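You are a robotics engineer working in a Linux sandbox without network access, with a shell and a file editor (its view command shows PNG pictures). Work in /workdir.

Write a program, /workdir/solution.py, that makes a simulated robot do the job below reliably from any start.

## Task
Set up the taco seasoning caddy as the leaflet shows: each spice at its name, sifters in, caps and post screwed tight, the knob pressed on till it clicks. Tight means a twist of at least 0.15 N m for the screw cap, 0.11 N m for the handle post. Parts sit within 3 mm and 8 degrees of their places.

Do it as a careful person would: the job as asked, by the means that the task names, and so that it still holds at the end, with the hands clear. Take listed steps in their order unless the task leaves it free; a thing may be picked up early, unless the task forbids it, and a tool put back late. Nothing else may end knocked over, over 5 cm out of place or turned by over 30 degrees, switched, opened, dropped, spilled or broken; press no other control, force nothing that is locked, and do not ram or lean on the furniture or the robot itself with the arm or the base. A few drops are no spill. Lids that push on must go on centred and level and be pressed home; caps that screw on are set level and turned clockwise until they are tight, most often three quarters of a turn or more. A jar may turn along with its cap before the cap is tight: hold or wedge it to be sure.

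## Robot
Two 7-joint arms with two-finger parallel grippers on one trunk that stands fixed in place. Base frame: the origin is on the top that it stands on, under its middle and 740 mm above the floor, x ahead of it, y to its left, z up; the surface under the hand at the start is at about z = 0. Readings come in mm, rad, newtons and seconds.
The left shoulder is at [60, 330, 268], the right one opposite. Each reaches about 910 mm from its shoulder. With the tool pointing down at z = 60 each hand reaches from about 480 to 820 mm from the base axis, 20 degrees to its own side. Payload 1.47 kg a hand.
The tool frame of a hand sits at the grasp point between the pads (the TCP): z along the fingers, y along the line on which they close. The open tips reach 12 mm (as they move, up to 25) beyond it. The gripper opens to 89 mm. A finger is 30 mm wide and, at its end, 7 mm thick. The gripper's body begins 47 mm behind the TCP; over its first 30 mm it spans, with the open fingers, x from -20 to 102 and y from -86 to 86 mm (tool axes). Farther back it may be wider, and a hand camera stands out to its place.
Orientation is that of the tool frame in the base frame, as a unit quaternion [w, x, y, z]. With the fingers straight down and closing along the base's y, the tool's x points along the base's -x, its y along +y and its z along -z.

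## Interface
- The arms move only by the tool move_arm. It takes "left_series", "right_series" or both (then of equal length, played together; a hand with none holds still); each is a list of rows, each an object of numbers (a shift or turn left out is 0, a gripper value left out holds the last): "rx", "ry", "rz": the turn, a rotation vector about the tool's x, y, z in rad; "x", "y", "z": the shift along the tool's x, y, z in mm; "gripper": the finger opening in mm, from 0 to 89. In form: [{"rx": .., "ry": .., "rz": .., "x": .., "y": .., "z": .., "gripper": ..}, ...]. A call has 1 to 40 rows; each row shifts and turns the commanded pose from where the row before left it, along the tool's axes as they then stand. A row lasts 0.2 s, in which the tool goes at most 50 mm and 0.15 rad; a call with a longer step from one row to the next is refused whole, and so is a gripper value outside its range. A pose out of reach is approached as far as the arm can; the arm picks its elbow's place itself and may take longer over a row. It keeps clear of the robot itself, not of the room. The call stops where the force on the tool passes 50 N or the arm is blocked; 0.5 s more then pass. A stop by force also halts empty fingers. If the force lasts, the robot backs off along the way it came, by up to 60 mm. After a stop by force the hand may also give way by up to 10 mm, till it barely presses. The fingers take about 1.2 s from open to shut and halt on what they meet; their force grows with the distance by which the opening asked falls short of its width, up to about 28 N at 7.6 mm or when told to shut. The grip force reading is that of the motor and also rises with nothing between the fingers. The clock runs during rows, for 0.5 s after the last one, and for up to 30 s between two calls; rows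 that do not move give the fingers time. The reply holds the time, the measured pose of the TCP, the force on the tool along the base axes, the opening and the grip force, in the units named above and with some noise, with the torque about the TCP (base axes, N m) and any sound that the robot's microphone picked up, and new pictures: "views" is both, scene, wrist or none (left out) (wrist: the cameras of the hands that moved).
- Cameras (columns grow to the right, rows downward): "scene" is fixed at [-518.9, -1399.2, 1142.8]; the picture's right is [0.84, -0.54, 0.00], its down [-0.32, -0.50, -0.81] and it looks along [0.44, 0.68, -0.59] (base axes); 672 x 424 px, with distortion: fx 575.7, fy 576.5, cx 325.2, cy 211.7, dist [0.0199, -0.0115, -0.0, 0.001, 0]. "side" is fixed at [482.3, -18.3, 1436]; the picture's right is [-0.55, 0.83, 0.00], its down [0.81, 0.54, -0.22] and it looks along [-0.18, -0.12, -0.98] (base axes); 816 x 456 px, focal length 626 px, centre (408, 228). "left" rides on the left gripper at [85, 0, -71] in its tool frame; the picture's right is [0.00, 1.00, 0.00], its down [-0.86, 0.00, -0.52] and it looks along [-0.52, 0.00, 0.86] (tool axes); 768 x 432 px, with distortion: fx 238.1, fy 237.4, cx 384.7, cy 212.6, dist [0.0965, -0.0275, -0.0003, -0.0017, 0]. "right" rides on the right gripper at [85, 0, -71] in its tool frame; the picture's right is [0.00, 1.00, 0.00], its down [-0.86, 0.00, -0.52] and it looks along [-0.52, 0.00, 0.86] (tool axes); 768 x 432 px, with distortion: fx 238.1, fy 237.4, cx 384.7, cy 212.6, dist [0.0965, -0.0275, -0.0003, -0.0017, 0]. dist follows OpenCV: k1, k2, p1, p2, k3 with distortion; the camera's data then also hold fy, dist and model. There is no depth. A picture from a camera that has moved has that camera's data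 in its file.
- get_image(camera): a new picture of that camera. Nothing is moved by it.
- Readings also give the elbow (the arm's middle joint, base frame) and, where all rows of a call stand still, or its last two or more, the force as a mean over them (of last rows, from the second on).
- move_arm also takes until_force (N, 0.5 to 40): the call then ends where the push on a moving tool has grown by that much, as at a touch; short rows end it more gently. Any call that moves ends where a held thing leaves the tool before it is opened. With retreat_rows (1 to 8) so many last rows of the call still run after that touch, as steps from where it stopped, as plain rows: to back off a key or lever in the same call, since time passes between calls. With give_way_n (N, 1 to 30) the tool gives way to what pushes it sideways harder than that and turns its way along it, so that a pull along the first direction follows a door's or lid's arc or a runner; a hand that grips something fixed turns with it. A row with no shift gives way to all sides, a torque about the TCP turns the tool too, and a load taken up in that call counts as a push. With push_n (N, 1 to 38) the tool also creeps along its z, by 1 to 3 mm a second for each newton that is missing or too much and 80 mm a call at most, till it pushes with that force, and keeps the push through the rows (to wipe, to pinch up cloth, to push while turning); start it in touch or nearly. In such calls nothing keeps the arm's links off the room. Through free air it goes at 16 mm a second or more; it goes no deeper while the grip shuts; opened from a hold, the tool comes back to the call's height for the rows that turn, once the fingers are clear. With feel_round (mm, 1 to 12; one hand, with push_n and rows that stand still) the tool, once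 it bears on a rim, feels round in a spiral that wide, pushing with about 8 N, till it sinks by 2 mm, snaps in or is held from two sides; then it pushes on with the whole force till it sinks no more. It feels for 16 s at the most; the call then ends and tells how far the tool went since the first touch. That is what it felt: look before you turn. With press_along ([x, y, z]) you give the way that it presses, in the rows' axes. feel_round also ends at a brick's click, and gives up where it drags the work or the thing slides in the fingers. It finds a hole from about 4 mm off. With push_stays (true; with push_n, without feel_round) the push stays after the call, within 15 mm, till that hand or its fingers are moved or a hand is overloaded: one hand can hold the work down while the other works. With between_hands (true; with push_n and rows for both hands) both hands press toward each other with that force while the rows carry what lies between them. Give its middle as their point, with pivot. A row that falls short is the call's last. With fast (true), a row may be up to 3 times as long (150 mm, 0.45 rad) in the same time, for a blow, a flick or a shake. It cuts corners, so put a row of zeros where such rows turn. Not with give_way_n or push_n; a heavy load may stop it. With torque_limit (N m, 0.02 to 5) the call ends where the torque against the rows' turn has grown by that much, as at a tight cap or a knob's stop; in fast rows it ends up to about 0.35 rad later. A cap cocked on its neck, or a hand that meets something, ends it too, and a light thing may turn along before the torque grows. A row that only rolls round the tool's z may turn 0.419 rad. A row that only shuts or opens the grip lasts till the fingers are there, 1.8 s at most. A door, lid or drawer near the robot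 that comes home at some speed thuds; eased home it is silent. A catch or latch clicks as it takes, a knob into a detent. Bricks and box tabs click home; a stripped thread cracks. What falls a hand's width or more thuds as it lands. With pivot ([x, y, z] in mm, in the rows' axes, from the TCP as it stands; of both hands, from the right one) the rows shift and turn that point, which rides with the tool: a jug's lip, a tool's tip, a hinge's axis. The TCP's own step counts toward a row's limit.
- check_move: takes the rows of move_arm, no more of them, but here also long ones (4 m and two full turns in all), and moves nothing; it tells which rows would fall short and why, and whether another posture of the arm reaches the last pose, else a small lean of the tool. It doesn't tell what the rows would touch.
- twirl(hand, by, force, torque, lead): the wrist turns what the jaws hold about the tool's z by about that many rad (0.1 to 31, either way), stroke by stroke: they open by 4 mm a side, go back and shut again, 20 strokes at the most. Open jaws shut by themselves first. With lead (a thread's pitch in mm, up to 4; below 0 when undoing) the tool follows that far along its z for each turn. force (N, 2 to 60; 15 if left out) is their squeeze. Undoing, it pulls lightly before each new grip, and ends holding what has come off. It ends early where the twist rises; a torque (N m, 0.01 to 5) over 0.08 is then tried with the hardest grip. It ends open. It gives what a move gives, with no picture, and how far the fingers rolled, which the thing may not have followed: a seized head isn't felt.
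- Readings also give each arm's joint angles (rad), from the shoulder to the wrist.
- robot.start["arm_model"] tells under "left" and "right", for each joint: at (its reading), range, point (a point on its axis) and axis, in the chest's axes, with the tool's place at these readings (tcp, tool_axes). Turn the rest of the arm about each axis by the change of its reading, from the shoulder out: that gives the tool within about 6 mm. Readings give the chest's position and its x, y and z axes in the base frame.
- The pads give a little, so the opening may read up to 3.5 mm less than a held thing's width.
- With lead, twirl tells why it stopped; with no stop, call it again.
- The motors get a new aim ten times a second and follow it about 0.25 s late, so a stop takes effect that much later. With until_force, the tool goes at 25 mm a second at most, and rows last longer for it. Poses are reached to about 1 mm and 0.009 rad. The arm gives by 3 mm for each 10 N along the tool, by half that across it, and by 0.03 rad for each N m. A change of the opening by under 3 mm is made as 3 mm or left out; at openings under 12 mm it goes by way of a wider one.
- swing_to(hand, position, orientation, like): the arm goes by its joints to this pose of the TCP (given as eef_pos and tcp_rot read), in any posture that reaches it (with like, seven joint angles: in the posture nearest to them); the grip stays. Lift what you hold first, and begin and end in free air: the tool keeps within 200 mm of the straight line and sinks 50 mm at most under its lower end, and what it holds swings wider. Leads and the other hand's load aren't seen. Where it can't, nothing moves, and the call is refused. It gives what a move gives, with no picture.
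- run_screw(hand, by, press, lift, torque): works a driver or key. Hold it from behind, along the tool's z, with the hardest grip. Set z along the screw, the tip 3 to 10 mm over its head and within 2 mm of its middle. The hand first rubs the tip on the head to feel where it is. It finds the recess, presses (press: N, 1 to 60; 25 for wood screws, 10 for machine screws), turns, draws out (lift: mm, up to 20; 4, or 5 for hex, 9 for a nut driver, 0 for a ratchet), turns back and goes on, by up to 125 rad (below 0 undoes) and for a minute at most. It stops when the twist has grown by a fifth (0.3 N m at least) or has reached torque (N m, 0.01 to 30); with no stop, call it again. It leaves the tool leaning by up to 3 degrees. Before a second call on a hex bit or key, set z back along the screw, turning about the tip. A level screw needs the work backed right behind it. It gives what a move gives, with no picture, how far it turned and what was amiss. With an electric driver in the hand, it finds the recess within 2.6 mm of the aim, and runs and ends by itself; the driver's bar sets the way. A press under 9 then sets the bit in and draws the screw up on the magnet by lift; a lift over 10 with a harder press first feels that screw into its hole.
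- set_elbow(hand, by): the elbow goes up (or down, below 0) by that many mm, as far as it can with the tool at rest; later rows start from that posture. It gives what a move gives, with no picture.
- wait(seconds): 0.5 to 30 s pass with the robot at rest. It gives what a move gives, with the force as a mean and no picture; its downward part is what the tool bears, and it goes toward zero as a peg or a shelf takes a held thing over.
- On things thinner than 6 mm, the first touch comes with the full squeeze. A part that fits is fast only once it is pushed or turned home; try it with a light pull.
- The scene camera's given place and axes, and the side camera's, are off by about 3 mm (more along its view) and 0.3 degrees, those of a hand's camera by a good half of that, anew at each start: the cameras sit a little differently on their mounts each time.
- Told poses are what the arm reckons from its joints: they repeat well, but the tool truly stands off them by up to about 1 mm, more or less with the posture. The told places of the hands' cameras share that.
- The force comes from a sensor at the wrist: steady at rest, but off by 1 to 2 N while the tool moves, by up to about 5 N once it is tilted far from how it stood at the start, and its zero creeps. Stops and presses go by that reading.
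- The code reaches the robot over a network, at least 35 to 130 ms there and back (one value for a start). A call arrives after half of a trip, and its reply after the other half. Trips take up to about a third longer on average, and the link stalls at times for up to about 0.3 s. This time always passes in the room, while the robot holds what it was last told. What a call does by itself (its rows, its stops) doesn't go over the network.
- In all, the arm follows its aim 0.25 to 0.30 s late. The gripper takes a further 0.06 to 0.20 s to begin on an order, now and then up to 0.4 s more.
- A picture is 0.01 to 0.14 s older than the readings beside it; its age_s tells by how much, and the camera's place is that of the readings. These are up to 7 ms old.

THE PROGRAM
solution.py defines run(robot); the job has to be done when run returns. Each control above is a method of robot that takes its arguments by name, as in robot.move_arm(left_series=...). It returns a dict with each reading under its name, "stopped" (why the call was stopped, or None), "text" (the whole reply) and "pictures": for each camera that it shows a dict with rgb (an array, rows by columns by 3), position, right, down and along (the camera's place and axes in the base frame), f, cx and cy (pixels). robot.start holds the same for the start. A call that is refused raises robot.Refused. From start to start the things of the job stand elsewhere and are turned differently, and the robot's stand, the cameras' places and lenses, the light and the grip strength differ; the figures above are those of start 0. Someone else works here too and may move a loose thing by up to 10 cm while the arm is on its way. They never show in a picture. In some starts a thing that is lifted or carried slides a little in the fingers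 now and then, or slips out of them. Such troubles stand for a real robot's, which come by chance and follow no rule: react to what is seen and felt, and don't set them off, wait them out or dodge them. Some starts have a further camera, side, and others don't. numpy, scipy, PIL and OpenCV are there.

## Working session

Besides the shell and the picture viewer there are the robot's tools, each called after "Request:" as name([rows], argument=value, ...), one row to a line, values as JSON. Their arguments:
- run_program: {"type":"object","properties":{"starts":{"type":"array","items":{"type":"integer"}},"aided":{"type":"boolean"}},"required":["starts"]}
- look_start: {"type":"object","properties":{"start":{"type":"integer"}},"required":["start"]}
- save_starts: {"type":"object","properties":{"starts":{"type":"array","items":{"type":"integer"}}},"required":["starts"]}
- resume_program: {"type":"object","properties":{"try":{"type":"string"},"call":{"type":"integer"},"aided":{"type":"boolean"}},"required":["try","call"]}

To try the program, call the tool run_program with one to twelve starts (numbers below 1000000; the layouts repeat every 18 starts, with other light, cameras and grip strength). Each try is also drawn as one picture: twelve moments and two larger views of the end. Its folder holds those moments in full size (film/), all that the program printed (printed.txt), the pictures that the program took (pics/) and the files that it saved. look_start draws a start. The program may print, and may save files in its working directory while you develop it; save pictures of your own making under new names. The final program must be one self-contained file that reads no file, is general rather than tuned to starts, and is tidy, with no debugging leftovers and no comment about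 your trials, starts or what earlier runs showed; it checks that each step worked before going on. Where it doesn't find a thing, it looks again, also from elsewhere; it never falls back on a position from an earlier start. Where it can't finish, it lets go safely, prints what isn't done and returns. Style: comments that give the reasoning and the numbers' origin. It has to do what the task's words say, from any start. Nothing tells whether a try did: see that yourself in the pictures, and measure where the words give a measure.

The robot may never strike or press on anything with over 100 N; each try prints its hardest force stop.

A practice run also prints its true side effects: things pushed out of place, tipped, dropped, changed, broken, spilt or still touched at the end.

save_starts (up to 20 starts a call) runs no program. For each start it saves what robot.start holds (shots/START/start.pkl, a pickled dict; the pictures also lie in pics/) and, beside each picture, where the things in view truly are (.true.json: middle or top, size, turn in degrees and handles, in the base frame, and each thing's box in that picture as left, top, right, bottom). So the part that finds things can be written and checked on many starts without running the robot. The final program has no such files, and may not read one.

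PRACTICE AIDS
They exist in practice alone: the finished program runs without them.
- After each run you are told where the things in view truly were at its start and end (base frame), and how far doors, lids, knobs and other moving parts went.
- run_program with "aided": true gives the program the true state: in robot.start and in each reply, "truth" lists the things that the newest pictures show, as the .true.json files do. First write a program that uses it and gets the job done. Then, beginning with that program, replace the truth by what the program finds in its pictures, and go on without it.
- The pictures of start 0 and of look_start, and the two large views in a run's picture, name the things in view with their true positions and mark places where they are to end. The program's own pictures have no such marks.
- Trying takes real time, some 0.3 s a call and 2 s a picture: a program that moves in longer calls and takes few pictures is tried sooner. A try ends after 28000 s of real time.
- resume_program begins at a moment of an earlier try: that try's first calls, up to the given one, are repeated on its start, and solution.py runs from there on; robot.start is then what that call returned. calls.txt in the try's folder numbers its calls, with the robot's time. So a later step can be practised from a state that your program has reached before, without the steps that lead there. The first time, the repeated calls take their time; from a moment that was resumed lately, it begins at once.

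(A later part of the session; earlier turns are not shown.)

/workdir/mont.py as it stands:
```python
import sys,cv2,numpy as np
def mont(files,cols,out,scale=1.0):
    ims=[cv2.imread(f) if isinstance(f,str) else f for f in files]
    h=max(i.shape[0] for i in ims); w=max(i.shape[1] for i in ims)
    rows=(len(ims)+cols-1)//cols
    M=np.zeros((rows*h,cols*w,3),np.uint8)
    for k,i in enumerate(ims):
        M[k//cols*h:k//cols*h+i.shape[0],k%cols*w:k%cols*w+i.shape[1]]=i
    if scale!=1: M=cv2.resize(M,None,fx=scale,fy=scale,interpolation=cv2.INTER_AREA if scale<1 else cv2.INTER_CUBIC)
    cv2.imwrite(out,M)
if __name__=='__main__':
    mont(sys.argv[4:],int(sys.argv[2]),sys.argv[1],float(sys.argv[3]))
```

View /workdir/tmp/m2.png

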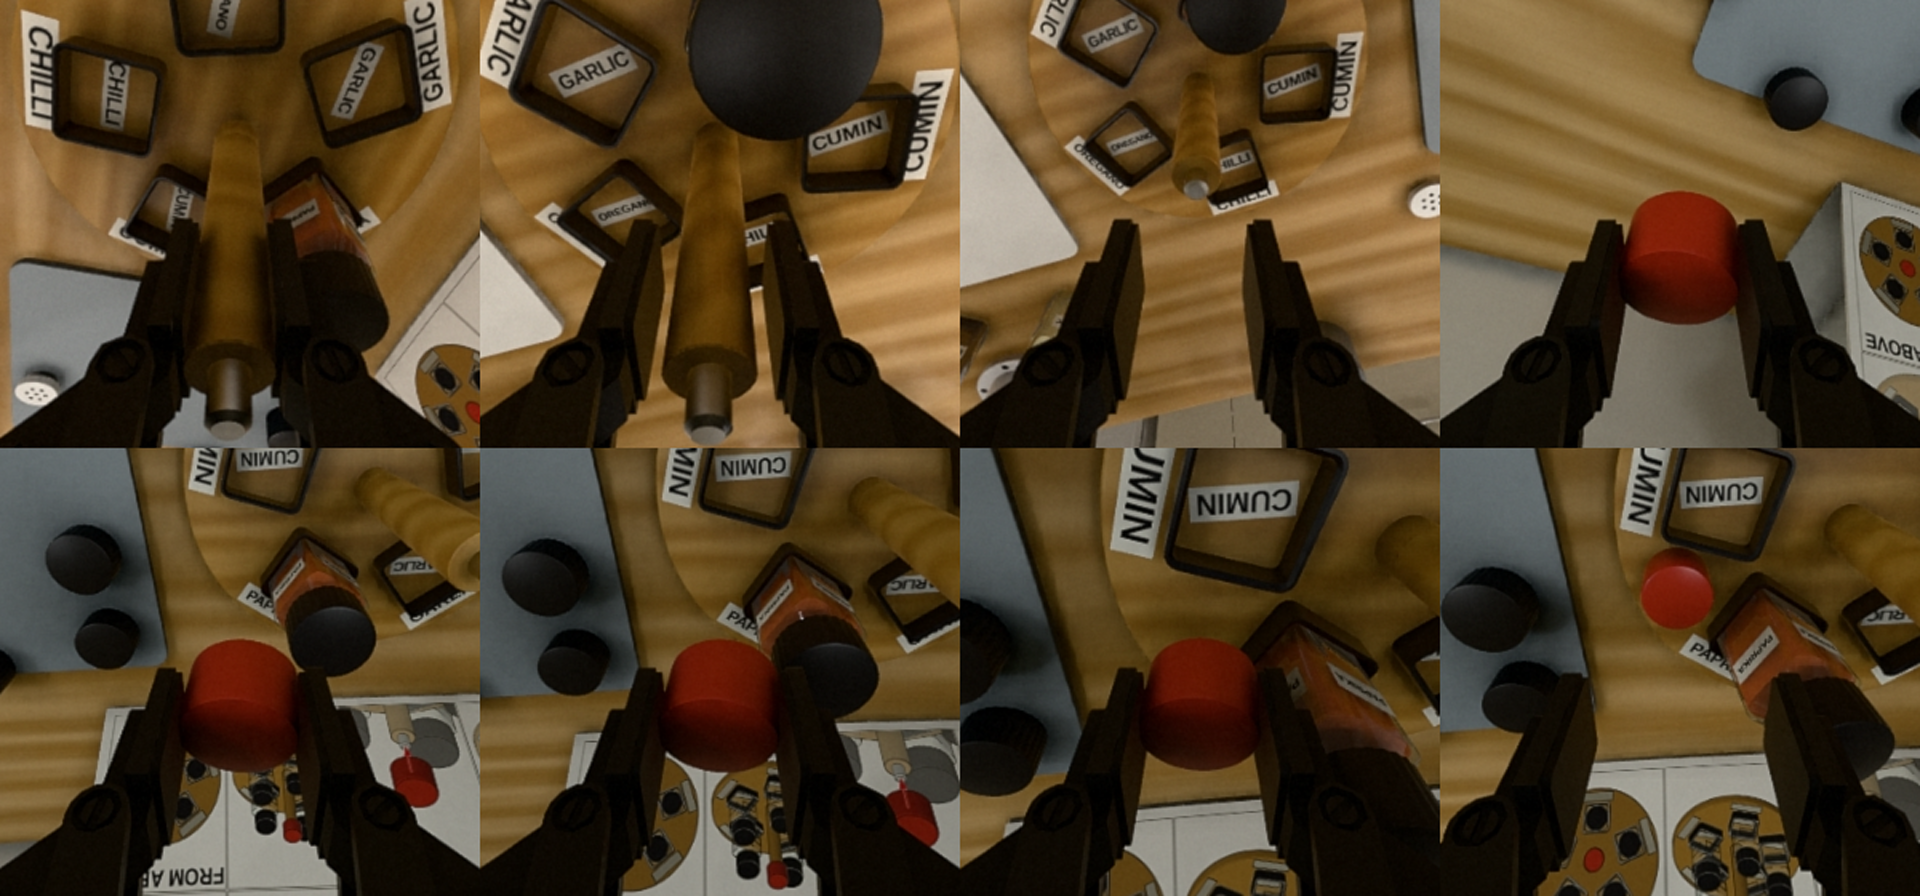

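```bash
cd /workdir; ls; cat base.py; cat exp.py
```

```text
base.py
exp.py
fit0.py
geo.py
lg.sh
mont.py
pics
pk.py
runs
shots
solution.py
start0
summ.py
summ.txt
tmp
import time, pickle, os, sys
import numpy as np
from scipy.spatial.transform import Rotation as Rot

def quat2R(q): return Rot.from_quat([q[1],q[2],q[3],q[0]]).as_matrix()
def R2quat(R):
    q=Rot.from_matrix(R).as_quat(); return [float(q[3]),float(q[0]),float(q[1]),float(q[2])]
def down(yaw_deg, pitch_deg=0, roll_deg=0):
    a=np.radians(yaw_deg)
    x=np.array([np.cos(a),np.sin(a),0]); z=np.array([0,0,-1.]); y=np.cross(z,x)
    return np.column_stack([x,y,z])@Rot.from_euler('y',pitch_deg,degrees=True).as_matrix()@Rot.from_euler('x',roll_deg,degrees=True).as_matrix()
CAM=np.array([85,0,-71.]); CAMALONG=np.array([-0.515,0,0.857])
def look(target,dist,yaw,elev):
    # camera at yaw side of target, looking at it from elevation elev
    R=down(yaw,elev-59)
    a=R@CAMALONG
    c=np.array(target,float)-a*dist
    return c-R@CAM,R
class Bot:
    def __init__(s,robot):
        s.r=robot; s.last=robot.start; s.n=0
        s.cmd={h:s.pose(h) for h in('left','right')}
    def pose(s,h): return np.array(s.last[h+'_eef_pos'],float), quat2R(s.last[h+'_tcp_rot'])
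    def sync(s,h): s.cmd[h]=s.pose(h)
    def rows(s,h,p,R,step=45,rstep=0.14,grip=None,frm=None):
        p0,R0=frm if frm is not None else s.cmd[h]
        p=np.array(p,float)
        rv=Rot.from_matrix(R0.T@R).as_rotvec()
        n=max(1,int(np.ceil(max(np.linalg.norm(p-p0)/step,np.linalg.norm(rv)/rstep))))
        out=[];Rc=R0
        for i in range(n):
            d=Rc.T@((p-p0)/n)
            row=dict(x=d[0],y=d[1],z=d[2],rx=rv[0]/n,ry=rv[1]/n,rz=rv[2]/n)
            row={k:float(v) for k,v in row.items()}
            if grip is not None: row['gripper']=grip
            out.append(row); Rc=Rc@Rot.from_rotvec(rv/n).as_matrix()
        return out
    def log(s,h,what,t):
        L=s.last
        p,R=s.pose(h)
        extra=[l for l in L['text'].split('\n') if not l.startswith(('t:','left_','right_','chest','left joints','right joints'))]
        e=p-s.cmd[h][0]; er=np.degrees(Rot.from_matrix(R@s.cmd[h][1].T).as_rotvec())
        print(f"[{time.time()-t:.1f}s] t={L['t']} {h} {what} pos={L[h+'_eef_pos']} yaw={np.degrees(np.arctan2(R[1,0],R[0,0])):.1f} e={np.round(e,1)} {np.round(er,1)} F={L[h+'_wrist_force']} T={L[h+'_torque']} w={L[h+'_gripper_width']} gf={L[h+'_gripper_force']} {extra or ''}",flush=True)
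    def move(s,h,rows,**kw):
        t=time.time()
        s.last=s.r.move_arm(**{h+'_series':rows},**kw)
        p,R=s.cmd[h]; p0=p
        for r in rows:
            p=p+R@np.array([r.get(k,0) for k in 'xyz']); R=R@Rot.from_rotvec([r.get(k,0) for k in('rx','ry','rz')]).as_matrix()
        s.cmd[h]=(p,R)
        s.log(h,f'n={len(rows)} {kw or ""}',t)
        if s.last['stopped'] or 'push_n' in kw:
            m=s.pose(h)[0]; d=p-p0
            if np.linalg.norm(d)>1 and 'push_n' not in kw:
                d/=np.linalg.norm(d); s.cmd[h]=(p0+d*((m-p0)@d),R)
            else: s.sync(h)
        return s.last
    def go(s,h,p,R=None,step=45,grip=None,**kw):
        if R is None: R=s.cmd[h][1]
        rows=s.rows(h,p,R,step=step,grip=grip)
        while len(rows)>40: s.move(h,rows[:40],**kw); rows=rows[40:]
        return s.move(h,rows,**kw)
    def rel(s,h,d,**kw): return s.go(h,s.cmd[h][0]+np.array(d,float),**kw)
    def trim(s,h,p,R,n=1):
        for _ in range(n):
            m,Rm=s.pose(h); c,Rc=s.cmd[h]
            s.go(h,c+np.array(p)-m,R@Rm.T@Rc)
            m,Rm=s.pose(h); print('   trim err',np.round(m-p,2),np.degrees(Rot.from_matrix(Rm@R.T).as_rotvec()).round(2))
    def lift(s,h,dz,**kw):
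        s.move(h,[dict(z=-dz/3,**kw)]*3); s.sync(h)
    def grip(s,h,w): return s.move(h,[{'gripper':w}])
    def call(s,name,h,**kw):
        t=time.time()
        s.last=getattr(s.r,name)(hand=h,**kw); s.log(h,f'{name} {kw}',t); s.sync(h); return s.last
    def wait(s,h,sec=0.5):
        t=time.time(); s.last=s.r.wait(seconds=sec); s.log(h,'wait',t); return s.last
    def swing(s,h,p,R,like=None):
        t=time.time()
        kw={} if like is None else {'like':[float(v) for v in like]}
        try:
            s.last=s.r.swing_to(hand=h,position=[float(v) for v in p],orientation=R2quat(R),**kw)
            s.cmd[h]=(np.array(p,float),R)
            s.log(h,f"swing q={s.last[h+'_joint angles']}",t)
            return True
        except s.r.Refused as e:
            print('swing refused',h,p,e); return False
    def pic(s,cam,name):
        t=time.time()
        r=s.r.get_image(camera=cam)
        p=dict(r['pictures'][cam]); p['state']={k:v for k,v in s.last.items() if k not in('pictures','text','arm_model')}
        p['truth']=r.get('truth')
        pickle.dump(p,open(name+'.pkl','wb'))
        return r
def run(robot):
    b=Bot(robot)
    def tr(name):
        r=b.pic('left',name); print('   ',[(t['name'],t['centre'],t['yaw'],t['tilt'],t['foot_top_z']) for t in r['truth'] if t['centre'][2]>55 and ('post' in t['name'] or 'papr' in t['name'])])
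    C=np.array([344,0.])
    h='right'
    b.go(h,[400,-100,300]); b.swing(h,[400,-382,300],down(200),like=[-0.5,-0.5,0,2,0,1.5,2.5])
    h='left'; R=down(190)
    b.go(h,[458,345,230],R,grip=50)
    b.go(h,[458,345,115]); b.grip(h,0)
    b.go(h,[458,345,260]); b.go(h,[*C,260]); 
    q7=b.last[h+'_joint angles'][6]; n=int((2.8-q7)/0.4); b.move(h,[{'rz':-0.4}]*n); print(b.last[h+'_joint angles'])
    b.go(h,[*C,150]); b.pic(h,'p_pre')
    b.rel(h,[0,0,-20],step=2,until_force=3)
    b.move(h,[{}]*5,push_n=6)
    b.move(h,[{}]*5,push_n=6,give_way_n=1)
    for i in range(6):
        b.move(h,[{'rz':0.2}]*4,push_n=6,torque_limit=0.15)
        if b.last['stopped']: break
    tr('p_1')
    b.call('twirl',h,by=25,force=20,torque=0.18,lead=1.25); tr(f'p_tw')
    b.lift(h,90); b.pic(h,'p_done'); b.go(h,[330,250,300])
    h='right'
    b.go(h,[490,-384,100],down(200),grip=55); b.go(h,[490,-384,33]); b.grip(h,0); b.go(h,[490,-384,230]); b.pic(h,'k_hand')
    b.go(h,[*C,230],down(170)); b.go(h,[*C,200]); b.pic(h,'k_pre')
    b.rel(h,[0,0,-30],step=2,until_force=3); b.pic(h,'k_on')
    for f in (6,12,20,30,37):
        b.move(h,[{}]*5,push_n=f,give_way_n=2)
        if 'click' in b.last['text']: break
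    b.pic(h,'k_in')
    b.move(h,[{'z':-3}]*2); b.grip(h,55); b.lift(h,60); b.pic(h,'k_done'); tr('end')
```

```bash
cd /workdir; cat geo.py; cat fit0.py; cat summ.txt | head -150
```

```text
import numpy as np, cv2, pickle
from scipy.spatial.transform import Rotation as Rot
class View:
    def __init__(s,p):
        s.rgb=p['rgb']; s.c=np.array(p['position'],float)
        s.R=np.array([p['right'],p['down'],p['along']],float)
        u,_,vt=np.linalg.svd(s.R); s.R=u@vt
        s.fx=p['f']; s.fy=p.get('fy',p['f']); s.cx=p['cx']; s.cy=p['cy']
        s.d=np.array(p.get('dist',[0]*5),float); s.state=p.get('state'); s.truth=p.get('truth')
    def proj(s,P):
        q=(np.asarray(P,float)-s.c)@s.R.T
        x=q[...,0]/q[...,2]; y=q[...,1]/q[...,2]
        k1,k2,p1,p2,k3=s.d; r2=x*x+y*y; g=1+r2*(k1+r2*(k2+r2*k3))
        return np.stack([s.fx*(x*g+2*p1*x*y+p2*(r2+2*x*x))+s.cx, s.fy*(y*g+p1*(r2+2*y*y)+2*p2*x*y)+s.cy],-1)
    def ray(s,uv):
        uv=np.asarray(uv,float); xd=(uv[...,0]-s.cx)/s.fx; yd=(uv[...,1]-s.cy)/s.fy
        x,y=xd.copy(),yd.copy(); k1,k2,p1,p2,k3=s.d
        for _ in range(15):
            r2=x*x+y*y; g=1+r2*(k1+r2*(k2+r2*k3))
            x,y=(xd-2*p1*x*y-p2*(r2+2*x*x))/g,(yd-p1*(r2+2*y*y)-2*p2*x*y)/g
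        d=np.stack([x,y,np.ones_like(x)],-1)@s.R
        return d/np.linalg.norm(d,axis=-1,keepdims=True)
    def hit(s,uv,z):
        d=s.ray(uv); return s.c+d*((z-s.c[2])/d[...,2])[...,None]
    def plan(s,x0,x1,y0,y1,z,res):
        # rows: x decreasing, cols: y decreasing (as seen from robot)
        X,Y=np.meshgrid(np.arange(x1,x0,-res),np.arange(y1,y0,-res),indexing='ij')
        uv=s.proj(np.stack([X,Y,np.full_like(X,z,dtype=float)],-1)).astype(np.float32)
        return cv2.remap(s.rgb,uv[...,0],uv[...,1],cv2.INTER_CUBIC)
def load(f): return View(pickle.load(open(f,'rb')))
def tri(views,uvs):
    A=np.zeros((3,3)); b=np.zeros(3)
    for v,uv in zip(views,uvs):
        d=v.ray(uv); M=np.eye(3)-np.outer(d,d); A+=M; b+=M@v.c
    return np.linalg.solve(A,b)
from geo import *
from scipy.optimize import least_squares
from scipy.ndimage import map_coordinates, gaussian_filter1d
from mont import mont
import copy
def rsq(h,r,n=6,m=2):
    pts=[];nr=[]
    for k in range(4):
        a=k*np.pi/2; c,s=np.cos(a),np.sin(a); Q=np.array([[c,-s],[s,c]])
        for t in np.linspace(-1,1,n): pts.append(Q@[h,t*(h-r)*0.9]); nr.append(Q@[1,0])
        for b in (np.arange(m)+.5)/m*np.pi/2:
            d=np.array([np.cos(b),np.sin(b)]); pts.append(Q@((h-r)+r*d)); nr.append(Q@d)
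    return np.array(pts),np.array(nr)
names='x y z yaw Rp hin hout H rin rout cx cy cz rx ry rz bias'.split()
def corrected(v,x):
    w=copy.copy(v); dR=Rot.from_rotvec(np.radians(x[13:16])).as_matrix()
    w.c=v.c+v.R.T@x[10:13]; w.R=dR@v.R; return w
def model(x):
    P=[];N=[];kind=[];other=[]
    for k in range(5):
        a=np.radians(x[3]+72*k); Q=np.array([[np.cos(a),-np.sin(a)],[np.sin(a),np.cos(a)]])
        for j,(h,r,sg) in enumerate(((x[6],x[9],1),(x[5],x[8],-1))):
            p,n=rsq(h,r); p=(p+[x[4],0])@Q.T+x[:2]; n=sg*n@Q.T
            for top in (0,1):
                P.append(np.c_[p,np.full(len(p),x[2]+top*x[7])]); N.append(np.c_[n,np.zeros(len(n))]); kind+= [(k,j,top)]*len(p)
    return np.vstack(P),np.vstack(N),np.array(kind)
def measure(v,x,rng):
    P,N,kind=model(x)
    front=((v.c-P)*N).sum(1)>0
    use=np.where(kind[:,2]==1,~front,front)
    uv=v.proj(P); T=np.cross([0,0,1],N); t=v.proj(P+0.1*T)-uv; n=np.c_[-t[:,1],t[:,0]]; n/=np.linalg.norm(n,axis=1,keepdims=True)
    n*=np.sign(((v.proj(P+0.1*N)-uv)*n).sum(1))[:,None]
    g=v.rgb.astype(float).mean(2)
    s=np.arange(-rng-3,rng+3.01,0.25)
    pp=uv[:,None]+s[None,:,None]*n[:,None]
    prof=map_coordinates(g,[pp[...,1],pp[...,0]],order=1,mode='nearest')
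    d=gaussian_filter1d(prof,2.5,axis=1,order=1)*4
    d[:,np.abs(s)>rng]=-1
    i=np.clip(d.argmax(1),1,len(s)-2); r=np.arange(len(i))
    a,b,c=d[r,i-1],d[r,i],d[r,i+1]
    off=s[i]+0.25*0.5*(a-c)/(a-2*b+c-1e-9)
    use&=(b>8)&(a>0)&(c>0)&(prof[r,np.maximum(i-7,0)]<45)&(prof[r,np.minimum(i+7,len(s)-1)]<130)&(uv[:,0]>5)&(uv[:,0]<763)&(uv[:,1]>5)&(uv[:,1]<427)
    return use,uv+off[:,None]*n,n
if __name__=='__main__':
  V=[load(f'runs/003_start6/caddy{k}.pkl') for k in range(8)]
  x=np.array([346,-2,23,180,68,22,25,20,3,6,0,0,0,0,0,0,0.])
  for rng in (6,5,4,3,2,1.5,1.5):
    M=[measure(corrected(v,x),x,rng) for v in V]
    def res(x):
        P=model(x)[0]
        out=[((corrected(v,x).proj(P[u])-q[u])*n[u]).sum(1)+x[16] for v,(u,q,n) in zip(V,M)]
        return np.concatenate(out+[x[10:13]/1.7*0.3,x[13:16]/0.2*0.3])
    r=least_squares(res,x,loss='cauchy',f_scale=0.3*rng/1.5); x=r.x
    print(rng,len(r.fun),np.median(np.abs(r.fun)).round(3),dict(zip(names,x.round(2).tolist())))
  ims=[]
  for k in (0,5,7):
    v=V[k];u,q,n=M[k]; im=cv2.resize(v.rgb[:,:,::-1],None,fx=2,fy=2,interpolation=cv2.INTER_CUBIC)
    for p in corrected(v,x).proj(model(x)[0][u]): cv2.circle(im,tuple(((p*2+.5)*16).astype(int)),16,(0,255,0),-1,cv2.LINE_AA,4)
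    ims.append(im[100:760,420:1120])
  mont(ims,3,'tmp/m1.png')
  # per view caddy pose
  for v,(u,q,n) in zip(V,M):
    def res(y):
        xx=x.copy(); xx[:4]=y
        return ((corrected(v,xx).proj(model(xx)[0][u])-q[u])*n[u]).sum(1)+x[16]
    r=least_squares(res,x[:4],loss='cauchy',f_scale=0.3); print((r.x-x[:4]).round(2),u.sum(),np.median(np.abs(r.fun)).round(3))
=== start 0 ['scene', 'right', 'left', 'side'] L [389.3, -42.7, 282.8] R [360.5, -487.4, 352.9]
   chilli shaker [532.0, 62.0, 21.0] [42.0, 42.0, 82.0] 170.0 90 [0.0, 42.0] 
   cumin shaker [270.0, 140.0, 48.0] [42.0, 42.0, 82.0] -93.0 0 [7.0, 89.0] 
   garlic shaker [164.0, 117.0, 41.0] [42.0, 42.0, 82.0] 19.0 0 [0.0, 82.0] 
   handle post [440.0, 140.0, 76.0] [22.0, 22.0, 137.0] -90.0 0 [7.0, 144.0] 
   oregano shaker [478.0, -7.0, 48.0] [42.0, 42.0, 82.0] -153.0 0 [7.0, 89.0] 
   paprika shaker [161.0, 12.0, 41.0] [42.0, 42.0, 82.0] -120.0 0 [0.0, 82.0] 
   screw cap [355.0, -590.0, 16.0] [43.0, 43.0, 23.0] 57.0 14 [-2.0, 35.0] 
   screw cap [383.0, -390.0, 19.0] [43.0, 43.0, 23.0] -90.0 0 [7.0, 30.0] 
   screw cap [420.0, -470.0, 19.0] [43.0, 43.0, 23.0] 120.0 0 [7.0, 30.0] 
   screw cap [448.0, -390.0, 19.0] [43.0, 43.0, 23.0] -90.0 0 [7.0, 30.0] 
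   screw cap [492.0, -460.0, 17.0] [43.0, 43.0, 23.0] -176.0 16 [0.0, 34.0] 
   sifter insert [173.0, -367.0, 7.0] [34.0, 34.0, 13.0] 26.0 0 [0.0, 13.0] 
   sifter insert [175.0, -441.0, 7.0] [34.0, 34.0, 13.0] 113.0 0 [0.0, 13.0] 
   sifter insert [283.0, -555.0, 14.0] [34.0, 34.0, 13.0] 20.0 0 [7.0, 20.0] 
   sifter insert [310.0, -351.0, 14.0] [34.0, 34.0, 13.0] 84.0 0 [7.0, 20.0] 
   sifter insert [317.0, -465.0, 14.0] [34.0, 34.0, 13.0] -90.0 0 [7.0, 20.0] 
=== start 1 ['scene', 'right', 'left', 'side'] L [354.6, 166.3, 333.7] R [665.1, -330.2, 216.1]
   chilli shaker [385.0, 330.0, 48.0] [42.0, 42.0, 82.0] -1.0 0 [7.0, 89.0] 
   cumin shaker [170.0, 336.0, 41.0] [42.0, 42.0, 82.0] 104.0 0 [0.0, 82.0] 
   garlic shaker [193.0, 184.0, 44.0] [42.0, 42.0, 82.0] 26.0 9 [-1.0, 89.0] 
   handle post [440.0, 340.0, 76.0] [22.0, 22.0, 137.0] -90.0 0 [7.0, 144.0] 
   oregano shaker [454.0, 268.0, 48.0] [42.0, 42.0, 82.0] -153.0 0 [7.0, 89.0] 
   paprika shaker [307.0, 157.0, 48.0] [42.0, 42.0, 82.0] -170.0 0 [7.0, 89.0] 
   screw cap [383.0, -340.0, 19.0] [43.0, 43.0, 23.0] -90.0 0 [7.0, 30.0] 
   screw cap [383.0, -265.0, 19.0] [43.0, 43.0, 23.0] -90.0 0 [7.0, 30.0] 
   screw cap [383.0, -190.0, 19.0] [43.0, 43.0, 23.0] -90.0 0 [7.0, 30.0] 
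   screw cap [448.0, -265.0, 19.0] [43.0, 43.0, 23.0] -90.0 0 [7.0, 30.0] 
   screw cap [481.0, -179.0, 19.0] [43.0, 43.0, 23.0] 9.0 0 [7.0, 30.0] 
   sifter insert [173.0, -168.0, 7.0] [34.0, 34.0, 13.0] -23.0 0 [0.0, 13.0] 
   sifter insert [228.0, -186.0, 14.0] [34.0, 34.0, 13.0] -177.0 0 [7.0, 20.0] 
   sifter insert [287.0, -325.0, 14.0] [34.0, 34.0, 13.0] -115.0 0 [7.0, 20.0] 
   sifter insert [294.0, -258.0, 14.0] [34.0, 34.0, 13.0] 33.0 0 [7.0, 20.0] 
   sifter insert [317.0, -190.0, 14.0] [34.0, 34.0, 13.0] -90.0 0 [7.0, 20.0] 
=== start 2 ['scene', 'right', 'left', 'side'] L [433.7, 161.4, 294.8] R [411.6, -211.6, 276.9]
   chilli shaker [459.0, 175.0, 48.0] [42.0, 42.0, 82.0] -152.0 0 [7.0, 89.0] 
   cumin shaker [320.0, 340.0, 48.0] [42.0, 42.0, 82.0] -145.0 0 [7.0, 89.0] 
   garlic shaker [169.0, 162.0, 41.0] [42.0, 42.0, 82.0] -114.0 0 [0.0, 82.0] 
   handle post [440.0, 340.0, 76.0] [22.0, 22.0, 137.0] -90.0 0 [7.0, 144.0] 
   oregano shaker [471.0, 249.0, 48.0] [42.0, 42.0, 82.0] 104.0 0 [7.0, 89.0] 
   paprika shaker [223.0, 239.0, 48.0] [42.0, 42.0, 82.0] 111.0 0 [7.0, 89.0] 
   screw cap [337.0, -419.0, 12.0] [43.0, 43.0, 23.0] 93.0 0 [0.0, 23.0] 
   screw cap [383.0, -265.0, 19.0] [43.0, 43.0, 23.0] -90.0 0 [7.0, 30.0] 
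   screw cap [383.0, -190.0, 19.0] [43.0, 43.0, 23.0] -90.0 0 [7.0, 30.0] 
   screw cap [448.0, -265.0, 19.0] [43.0, 43.0, 23.0] -90.0 0 [7.0, 30.0] 
   screw cap [492.0, -196.0, 17.0] [43.0, 43.0, 23.0] 105.0 16 [-1.0, 35.0] 
   sifter insert [173.0, -144.0, 7.0] [34.0, 34.0, 13.0] -176.0 0 [0.0, 13.0] 
   sifter insert [223.0, -227.0, 14.0] [34.0, 34.0, 13.0] -27.0 0 [7.0, 20.0] 
   sifter insert [224.0, -164.0, 14.0] [34.0, 34.0, 13.0] -172.0 0 [7.0, 20.0] 
   sifter insert [290.0, -319.0, 14.0] [34.0, 34.0, 13.0] 64.0 0 [7.0, 20.0] 
   sifter insert [301.0, -156.0, 14.0] [34.0, 34.0, 13.0] -46.0 0 [7.0, 20.0] 
=== start 3 ['scene', 'right', 'left', 'side'] L [379.1, 96.6, 300.6] R [549.6, -329.9, 300.8]
   chilli shaker [459.0, 248.0, 48.0] [42.0, 42.0, 82.0] -32.0 0 [7.0, 89.0] 
   cumin shaker [182.0, 318.0, 21.0] [42.0, 42.0, 82.0] 131.0 90 [0.0, 42.0] 
   garlic shaker [296.0, 252.0, 48.0] [42.0, 42.0, 82.0] 171.0 0 [7.0, 89.0] 
   handle post [448.0, 347.0, 76.0] [22.0, 22.0, 137.0] -91.0 0 [7.0, 144.0] 
   oregano shaker [383.0, 253.0, 48.0] [42.0, 42.0, 82.0] -104.0 0 [7.0, 89.0] 
   paprika shaker [171.0, 189.0, 41.0] [42.0, 42.0, 82.0] -128.0 0 [0.0, 82.0] 
   screw cap [372.0, -419.0, 12.0] [43.0, 43.0, 23.0] 71.0 0 [0.0, 23.0] 
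   screw cap [383.0, -265.0, 19.0] [43.0, 43.0, 23.0] -90.0 0 [7.0, 30.0] 
   screw cap [383.0, -190.0, 19.0] [43.0, 43.0, 23.0] -90.0 0 [7.0, 30.0] 
   screw cap [457.0, -327.0, 19.0] [43.0, 43.0, 23.0] 118.0 0 [7.0, 30.0] 
   screw cap [476.0, -172.0, 19.0] [43.0, 43.0, 23.0] -72.0 0 [7.0, 30.0] 
   sifter insert [182.0, -149.0, 7.0] [34.0, 34.0, 13.0] -176.0 0 [0.0, 13.0] 
   sifter insert [245.0, -348.0, 14.0] [34.0, 34.0, 13.0] -129.0 0 [7.0, 20.0] 
   sifter insert [252.0, -265.0, 14.0] [34.0, 34.0, 13.0] -90.0 0 [7.0, 20.0] 
   sifter insert [262.0, -162.0, 14.0] [34.0, 34.0, 13.0] -33.0 0 [7.0, 20.0] 
   sifter insert [309.0, -303.0, 14.0] [34.0, 34.0, 13.0] 93.0 0 [7.0, 20.0] 
=== start 4 ['scene', 'right', 'left', 'side'] L [399.4, 355.0, 272.1] R [385.9, -64.1, 311.4]
   chilli shaker [411.0, 298.0, 48.0] [42.0, 42.0, 82.0] 167.0 0 [7.0, 89.0] 
   cumin shaker [172.0, 440.0, 41.0] [42.0, 42.0, 82.0] -99.0 0 [0.0, 82.0] 
   garlic shaker [169.0, 264.0, 41.0] [42.0, 42.0, 82.0] -66.0 0 [0.0, 82.0] 
   handle post [440.0, 440.0, 76.0] [22.0, 22.0, 137.0] -90.0 0 [7.0, 144.0] 
   oregano shaker [349.0, 410.0, 48.0] [42.0, 42.0, 82.0] 82.0 0 [7.0, 89.0] 
   paprika shaker [263.0, 260.0, 48.0] [42.0, 42.0, 82.0] -31.0 0 [7.0, 89.0] 
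   screw cap [372.0, -293.0, 16.0] [43.0, 43.0, 23.0] 85.0 12 [0.0, 32.0] 
   screw cap [383.0, -165.0, 19.0] [43.0, 43.0, 23.0] -90.0 0 [7.0, 30.0] 
   screw cap [383.0, -90.0, 19.0] [43.0, 43.0, 23.0] -90.0 0 [7.0, 30.0] 
   screw cap [471.0, -178.0, 19.0] [43.0, 43.0, 23.0] -87.0 0 [7.0, 30.0] 
   screw cap [472.0, -77.0, 19.0] [43.0, 43.0, 23.0] 75.0 0 [7.0, 30.0] 
   sifter insert [175.0, -142.0, 7.0] [34.0, 34.0, 13.0] 78.0 0 [0.0, 13.0] 
   sifter insert [180.0, -55.0, 7.0] [34.0, 34.0, 13.0] -10.0 0 [0.0, 13.0] 
   sifter insert [250.0, -136.0, 14.0] [34.0, 34.0, 13.0] -12.0 0 [7.0, 20.0] 
   sifter insert [316.0, -229.0, 14.0] [34.0, 34.0, 13.0] -96.0 0 [7.0, 20.0] 
   sifter insert [323.0, -76.0, 14.0] [34.0, 34.0, 13.0] 149.0 0 [7.0, 20.0] 
=== start 5 ['scene', 'right', 'left', 'side'] L [377.2, 106.0, 333.6] R [370.4, -277.5, 311.8]
   chilli shaker [385.0, 253.0, 48.0] [42.0, 42.0, 82.0] 149.0 0 [7.0, 89.0] 
   cumin shaker [270.0, 240.0, 48.0] [42.0, 42.0, 82.0] -93.0 0 [7.0, 89.0] 
   garlic shaker [170.0, 192.0, 41.0] [42.0, 42.0, 82.0] -111.0 0 [0.0, 82.0] 
   handle post [440.0, 240.0, 76.0] [22.0, 22.0, 137.0] -90.0 0 [7.0, 144.0] 
   oregano shaker [468.0, 151.0, 48.0] [42.0, 42.0, 82.0] -89.0 0 [7.0, 89.0] 
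   paprika shaker [195.0, 114.0, 44.0] [42.0, 42.0, 82.0] 35.0 10 [-1.0, 90.0] 
   screw cap [383.0, -365.0, 19.0] [43.0, 43.0, 23.0] -90.0 0 [7.0, 30.0] 
   screw cap [383.0, -290.0, 19.0] [43.0, 43.0, 23.0] -90.0 0 [7.0, 30.0] 
   screw cap [416.0, -489.0, 17.0] [43.0, 43.0, 23.0] 72.0 14 [-1.0, 34.0] 
   screw cap [448.0, -365.0, 19.0] [43.0, 43.0, 23.0] -90.0 0 [7.0, 30.0] 
   screw cap [448.0, -290.0, 19.0] [43.0, 43.0, 23.0] -90.0 0 [7.0, 30.0] 
   sifter insert [179.0, -239.0, 7.0] [34.0, 34.0, 13.0] 85.0 0 [0.0, 13.0] 
   sifter insert [217.0, -344.0, 14.0] [34.0, 34.0, 13.0] 55.0 0 [7.0, 20.0] 
   sifter insert [248.0, -421.0, 14.0] [34.0, 34.0, 13.0] 134.0 0 [7.0, 20.0] 
   sifter insert [252.0, -290.0, 14.0] [34.0, 34.0, 13.0] -90.0 0 [7.0, 20.0] 
   sifter insert [317.0, -290.0, 14.0] [34.0, 34.0, 13.0] -90.0 0 [7.0, 20.0] 
=== start 6 ['scene', 'right', 'left', 'side'] L [424.0, 183.6, 264.1] R [444.0, -130.1, 282.8]
   chilli shaker [364.0, 345.0, 48.0] [42.0, 42.0, 82.0] -85.0 0 [7.0, 89.0] 
   cumin shaker [178.0, 339.0, 41.0] [42.0, 42.0, 82.0] -46.0 0 [0.0, 82.0] 
   garlic shaker [166.0, 219.0, 41.0] [42.0, 42.0, 82.0] 124.0 0 [0.0, 82.0] 
   handle post [458.0, 345.0, 76.0] [22.0, 22.0, 137.0] -93.0 0 [7.0, 144.0] 
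   oregano shaker [450.0, 272.0, 48.0] [42.0, 42.0, 82.0] 87.0 0 [7.0, 89.0] 
   paprika shaker [282.0, 235.0, 48.0] [42.0, 42.0, 82.0] 19.0 0 [7.0, 89.0] 
   screw cap [383.0, -265.0, 19.0] [43.0, 43.0, 23.0] -90.0 0 [7.0, 30.0] 
   screw cap [383.0, -190.0, 19.0] [43.0, 43.0, 23.0] -90.0 0 [7.0, 30.0] 
   screw cap [407.0, -398.0, 15.0] [43.0, 43.0, 23.0] 24.0 11 [-1.0, 32.0] 
   screw cap [448.0, -190.0, 19.0] [43.0, 43.0, 23.0] -90.0 0 [7.0, 30.0] 
   screw cap [474.0, -297.0, 19.0] [43.0, 43.0, 23.0] -44.0 0 [7.0, 30.0] 
   sifter insert [174.0, -228.0, 7.0] [34.0, 34.0, 13.0] -26.0 0 [0.0, 13.0] 
   sifter insert [175.0, -147.0, 7.0] [34.0, 34.0, 13.0] 120.0 0 [0.0, 13.0] 
   sifter insert [242.0, -289.0, 14.0] [34.0, 34.0, 13.0] -4.0 0 [7.0, 20.0] 
   sifter insert [299.0, -203.0, 14.0] [34.0, 34.0, 13.0] 50.0 0 [7.0, 20.0] 
   sifter insert [300.0, -353.0, 14.0] [34.0, 34.0, 13.0] 89.0 0 [7.0, 20.0] 
=== start 7 ['scene', 'right', 'left', 'side'] L [379.2, 265.0, 353.0] R [450.9, -104.2, 284.1]
   chilli shaker [324.0, 392.0, 48.0] [42.0, 42.0, 82.0] 112.0 0 [7.0, 89.0] 
   cumin shaker [139.0, 411.0, 41.0] [42.0, 42.0, 82.0] -173.0 0 [0.0, 82.0] 
   garlic shaker [152.0, 237.0, 45.0] [42.0, 42.0, 82.0] -102.0 14 [-1.0, 91.0] 
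   handle post [390.0, 390.0, 76.0] [22.0, 22.0, 137.0] -90.0 0 [7.0, 144.0] 
   oregano shaker [418.0, 309.0, 48.0] [42.0, 42.0, 82.0] 39.0 0 [7.0, 89.0] 
   paprika shaker [233.0, 353.0, 48.0] [42.0, 42.0, 82.0] 13.0 0 [7.0, 89.0] 
   screw cap [313.0, -366.0, 12.0] [43.0, 43.0, 23.0] 80.0 0 [0.0, 23.0] 
   screw cap [333.0, -215.0, 19.0] [43.0, 43.0, 23.0] -90.0 0 [7.0, 30.0] 
   screw cap [333.0, -140.0, 19.0] [43.0, 43.0, 23.0] -90.0 0 [7.0, 30.0] 
   screw cap [398.0, -215.0, 19.0] [43.0, 43.0, 23.0] -90.0 0 [7.0, 30.0] 
   screw cap [398.0, -140.0, 19.0] [43.0, 43.0, 23.0] -90.0 0 [7.0, 30.0] 
   sifter insert [126.0, -154.0, 7.0] [34.0, 34.0, 13.0] -118.0 0 [0.0, 13.0] 
   sifter insert [191.0, -121.0, 14.0] [34.0, 34.0, 13.0] -46.0 0 [7.0, 20.0] 
   sifter insert [202.0, -290.0, 14.0] [34.0, 34.0, 13.0] -90.0 0 [7.0, 20.0] 
   sifter insert [263.0, -244.0, 14.0] [34.0, 34.0, 13.0] -94.0 0 [7.0, 20.0] 
   sifter insert [267.0, -140.0, 14.0] [34.0, 34.0, 13.0] -90.0 0 [7.0, 20.0] 
=== start 8 ['scene', 'right', 'left', 'side'] L [462.6, -10.1, 340.7] R [250.1, -682.3, 246.3]
   chilli shaker [531.0, 188.0, 21.0] [42.0, 42.0, 82.0] 3.0 90 [0.0, 42.0] 
   cumin shaker [325.0, 248.0, 48.0] [42.0, 42.0, 82.0] -166.0 0 [7.0, 89.0] 
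   garlic shaker [171.0, 193.0, 41.0] [42.0, 42.0, 82.0] -176.0 0 [0.0, 82.0] 
   handle post [440.0, 240.0, 76.0] [22.0, 22.0, 137.0] -90.0 0 [7.0, 144.0] 
   oregano shaker [452.0, 108.0, 48.0] [42.0, 42.0, 82.0] 64.0 0 [7.0, 89.0] 
   paprika shaker [302.0, 127.0, 48.0] [42.0, 42.0, 82.0] 70.0 0 [7.0, 89.0] 
   screw cap [311.0, -517.0, 12.0] [43.0, 43.0, 23.0] 53.0 0 [0.0, 23.0] 
   screw cap [383.0, -290.0, 19.0] [43.0, 43.0, 23.0] -90.0 0 [7.0, 30.0] 
   screw cap [396.0, -369.0, 19.0] [43.0, 43.0, 23.0] 86.0 0 [7.0, 30.0] 
   screw cap [448.0, -290.0, 19.0] [43.0, 43.0, 23.0] -90.0 0 [7.0, 30.0] 
   screw cap [464.0, -358.0, 19.0] [43.0, 43.0, 23.0] -157.0 0 [7.0, 30.0] 
   sifter insert [182.0, -344.0, 7.0] [34.0, 34.0, 13.0] -7.0 0 [0.0, 13.0] 
   sifter insert [246.0, -390.0, 14.0] [34.0, 34.0, 13.0] 177.0 0 [7.0, 20.0] 
```

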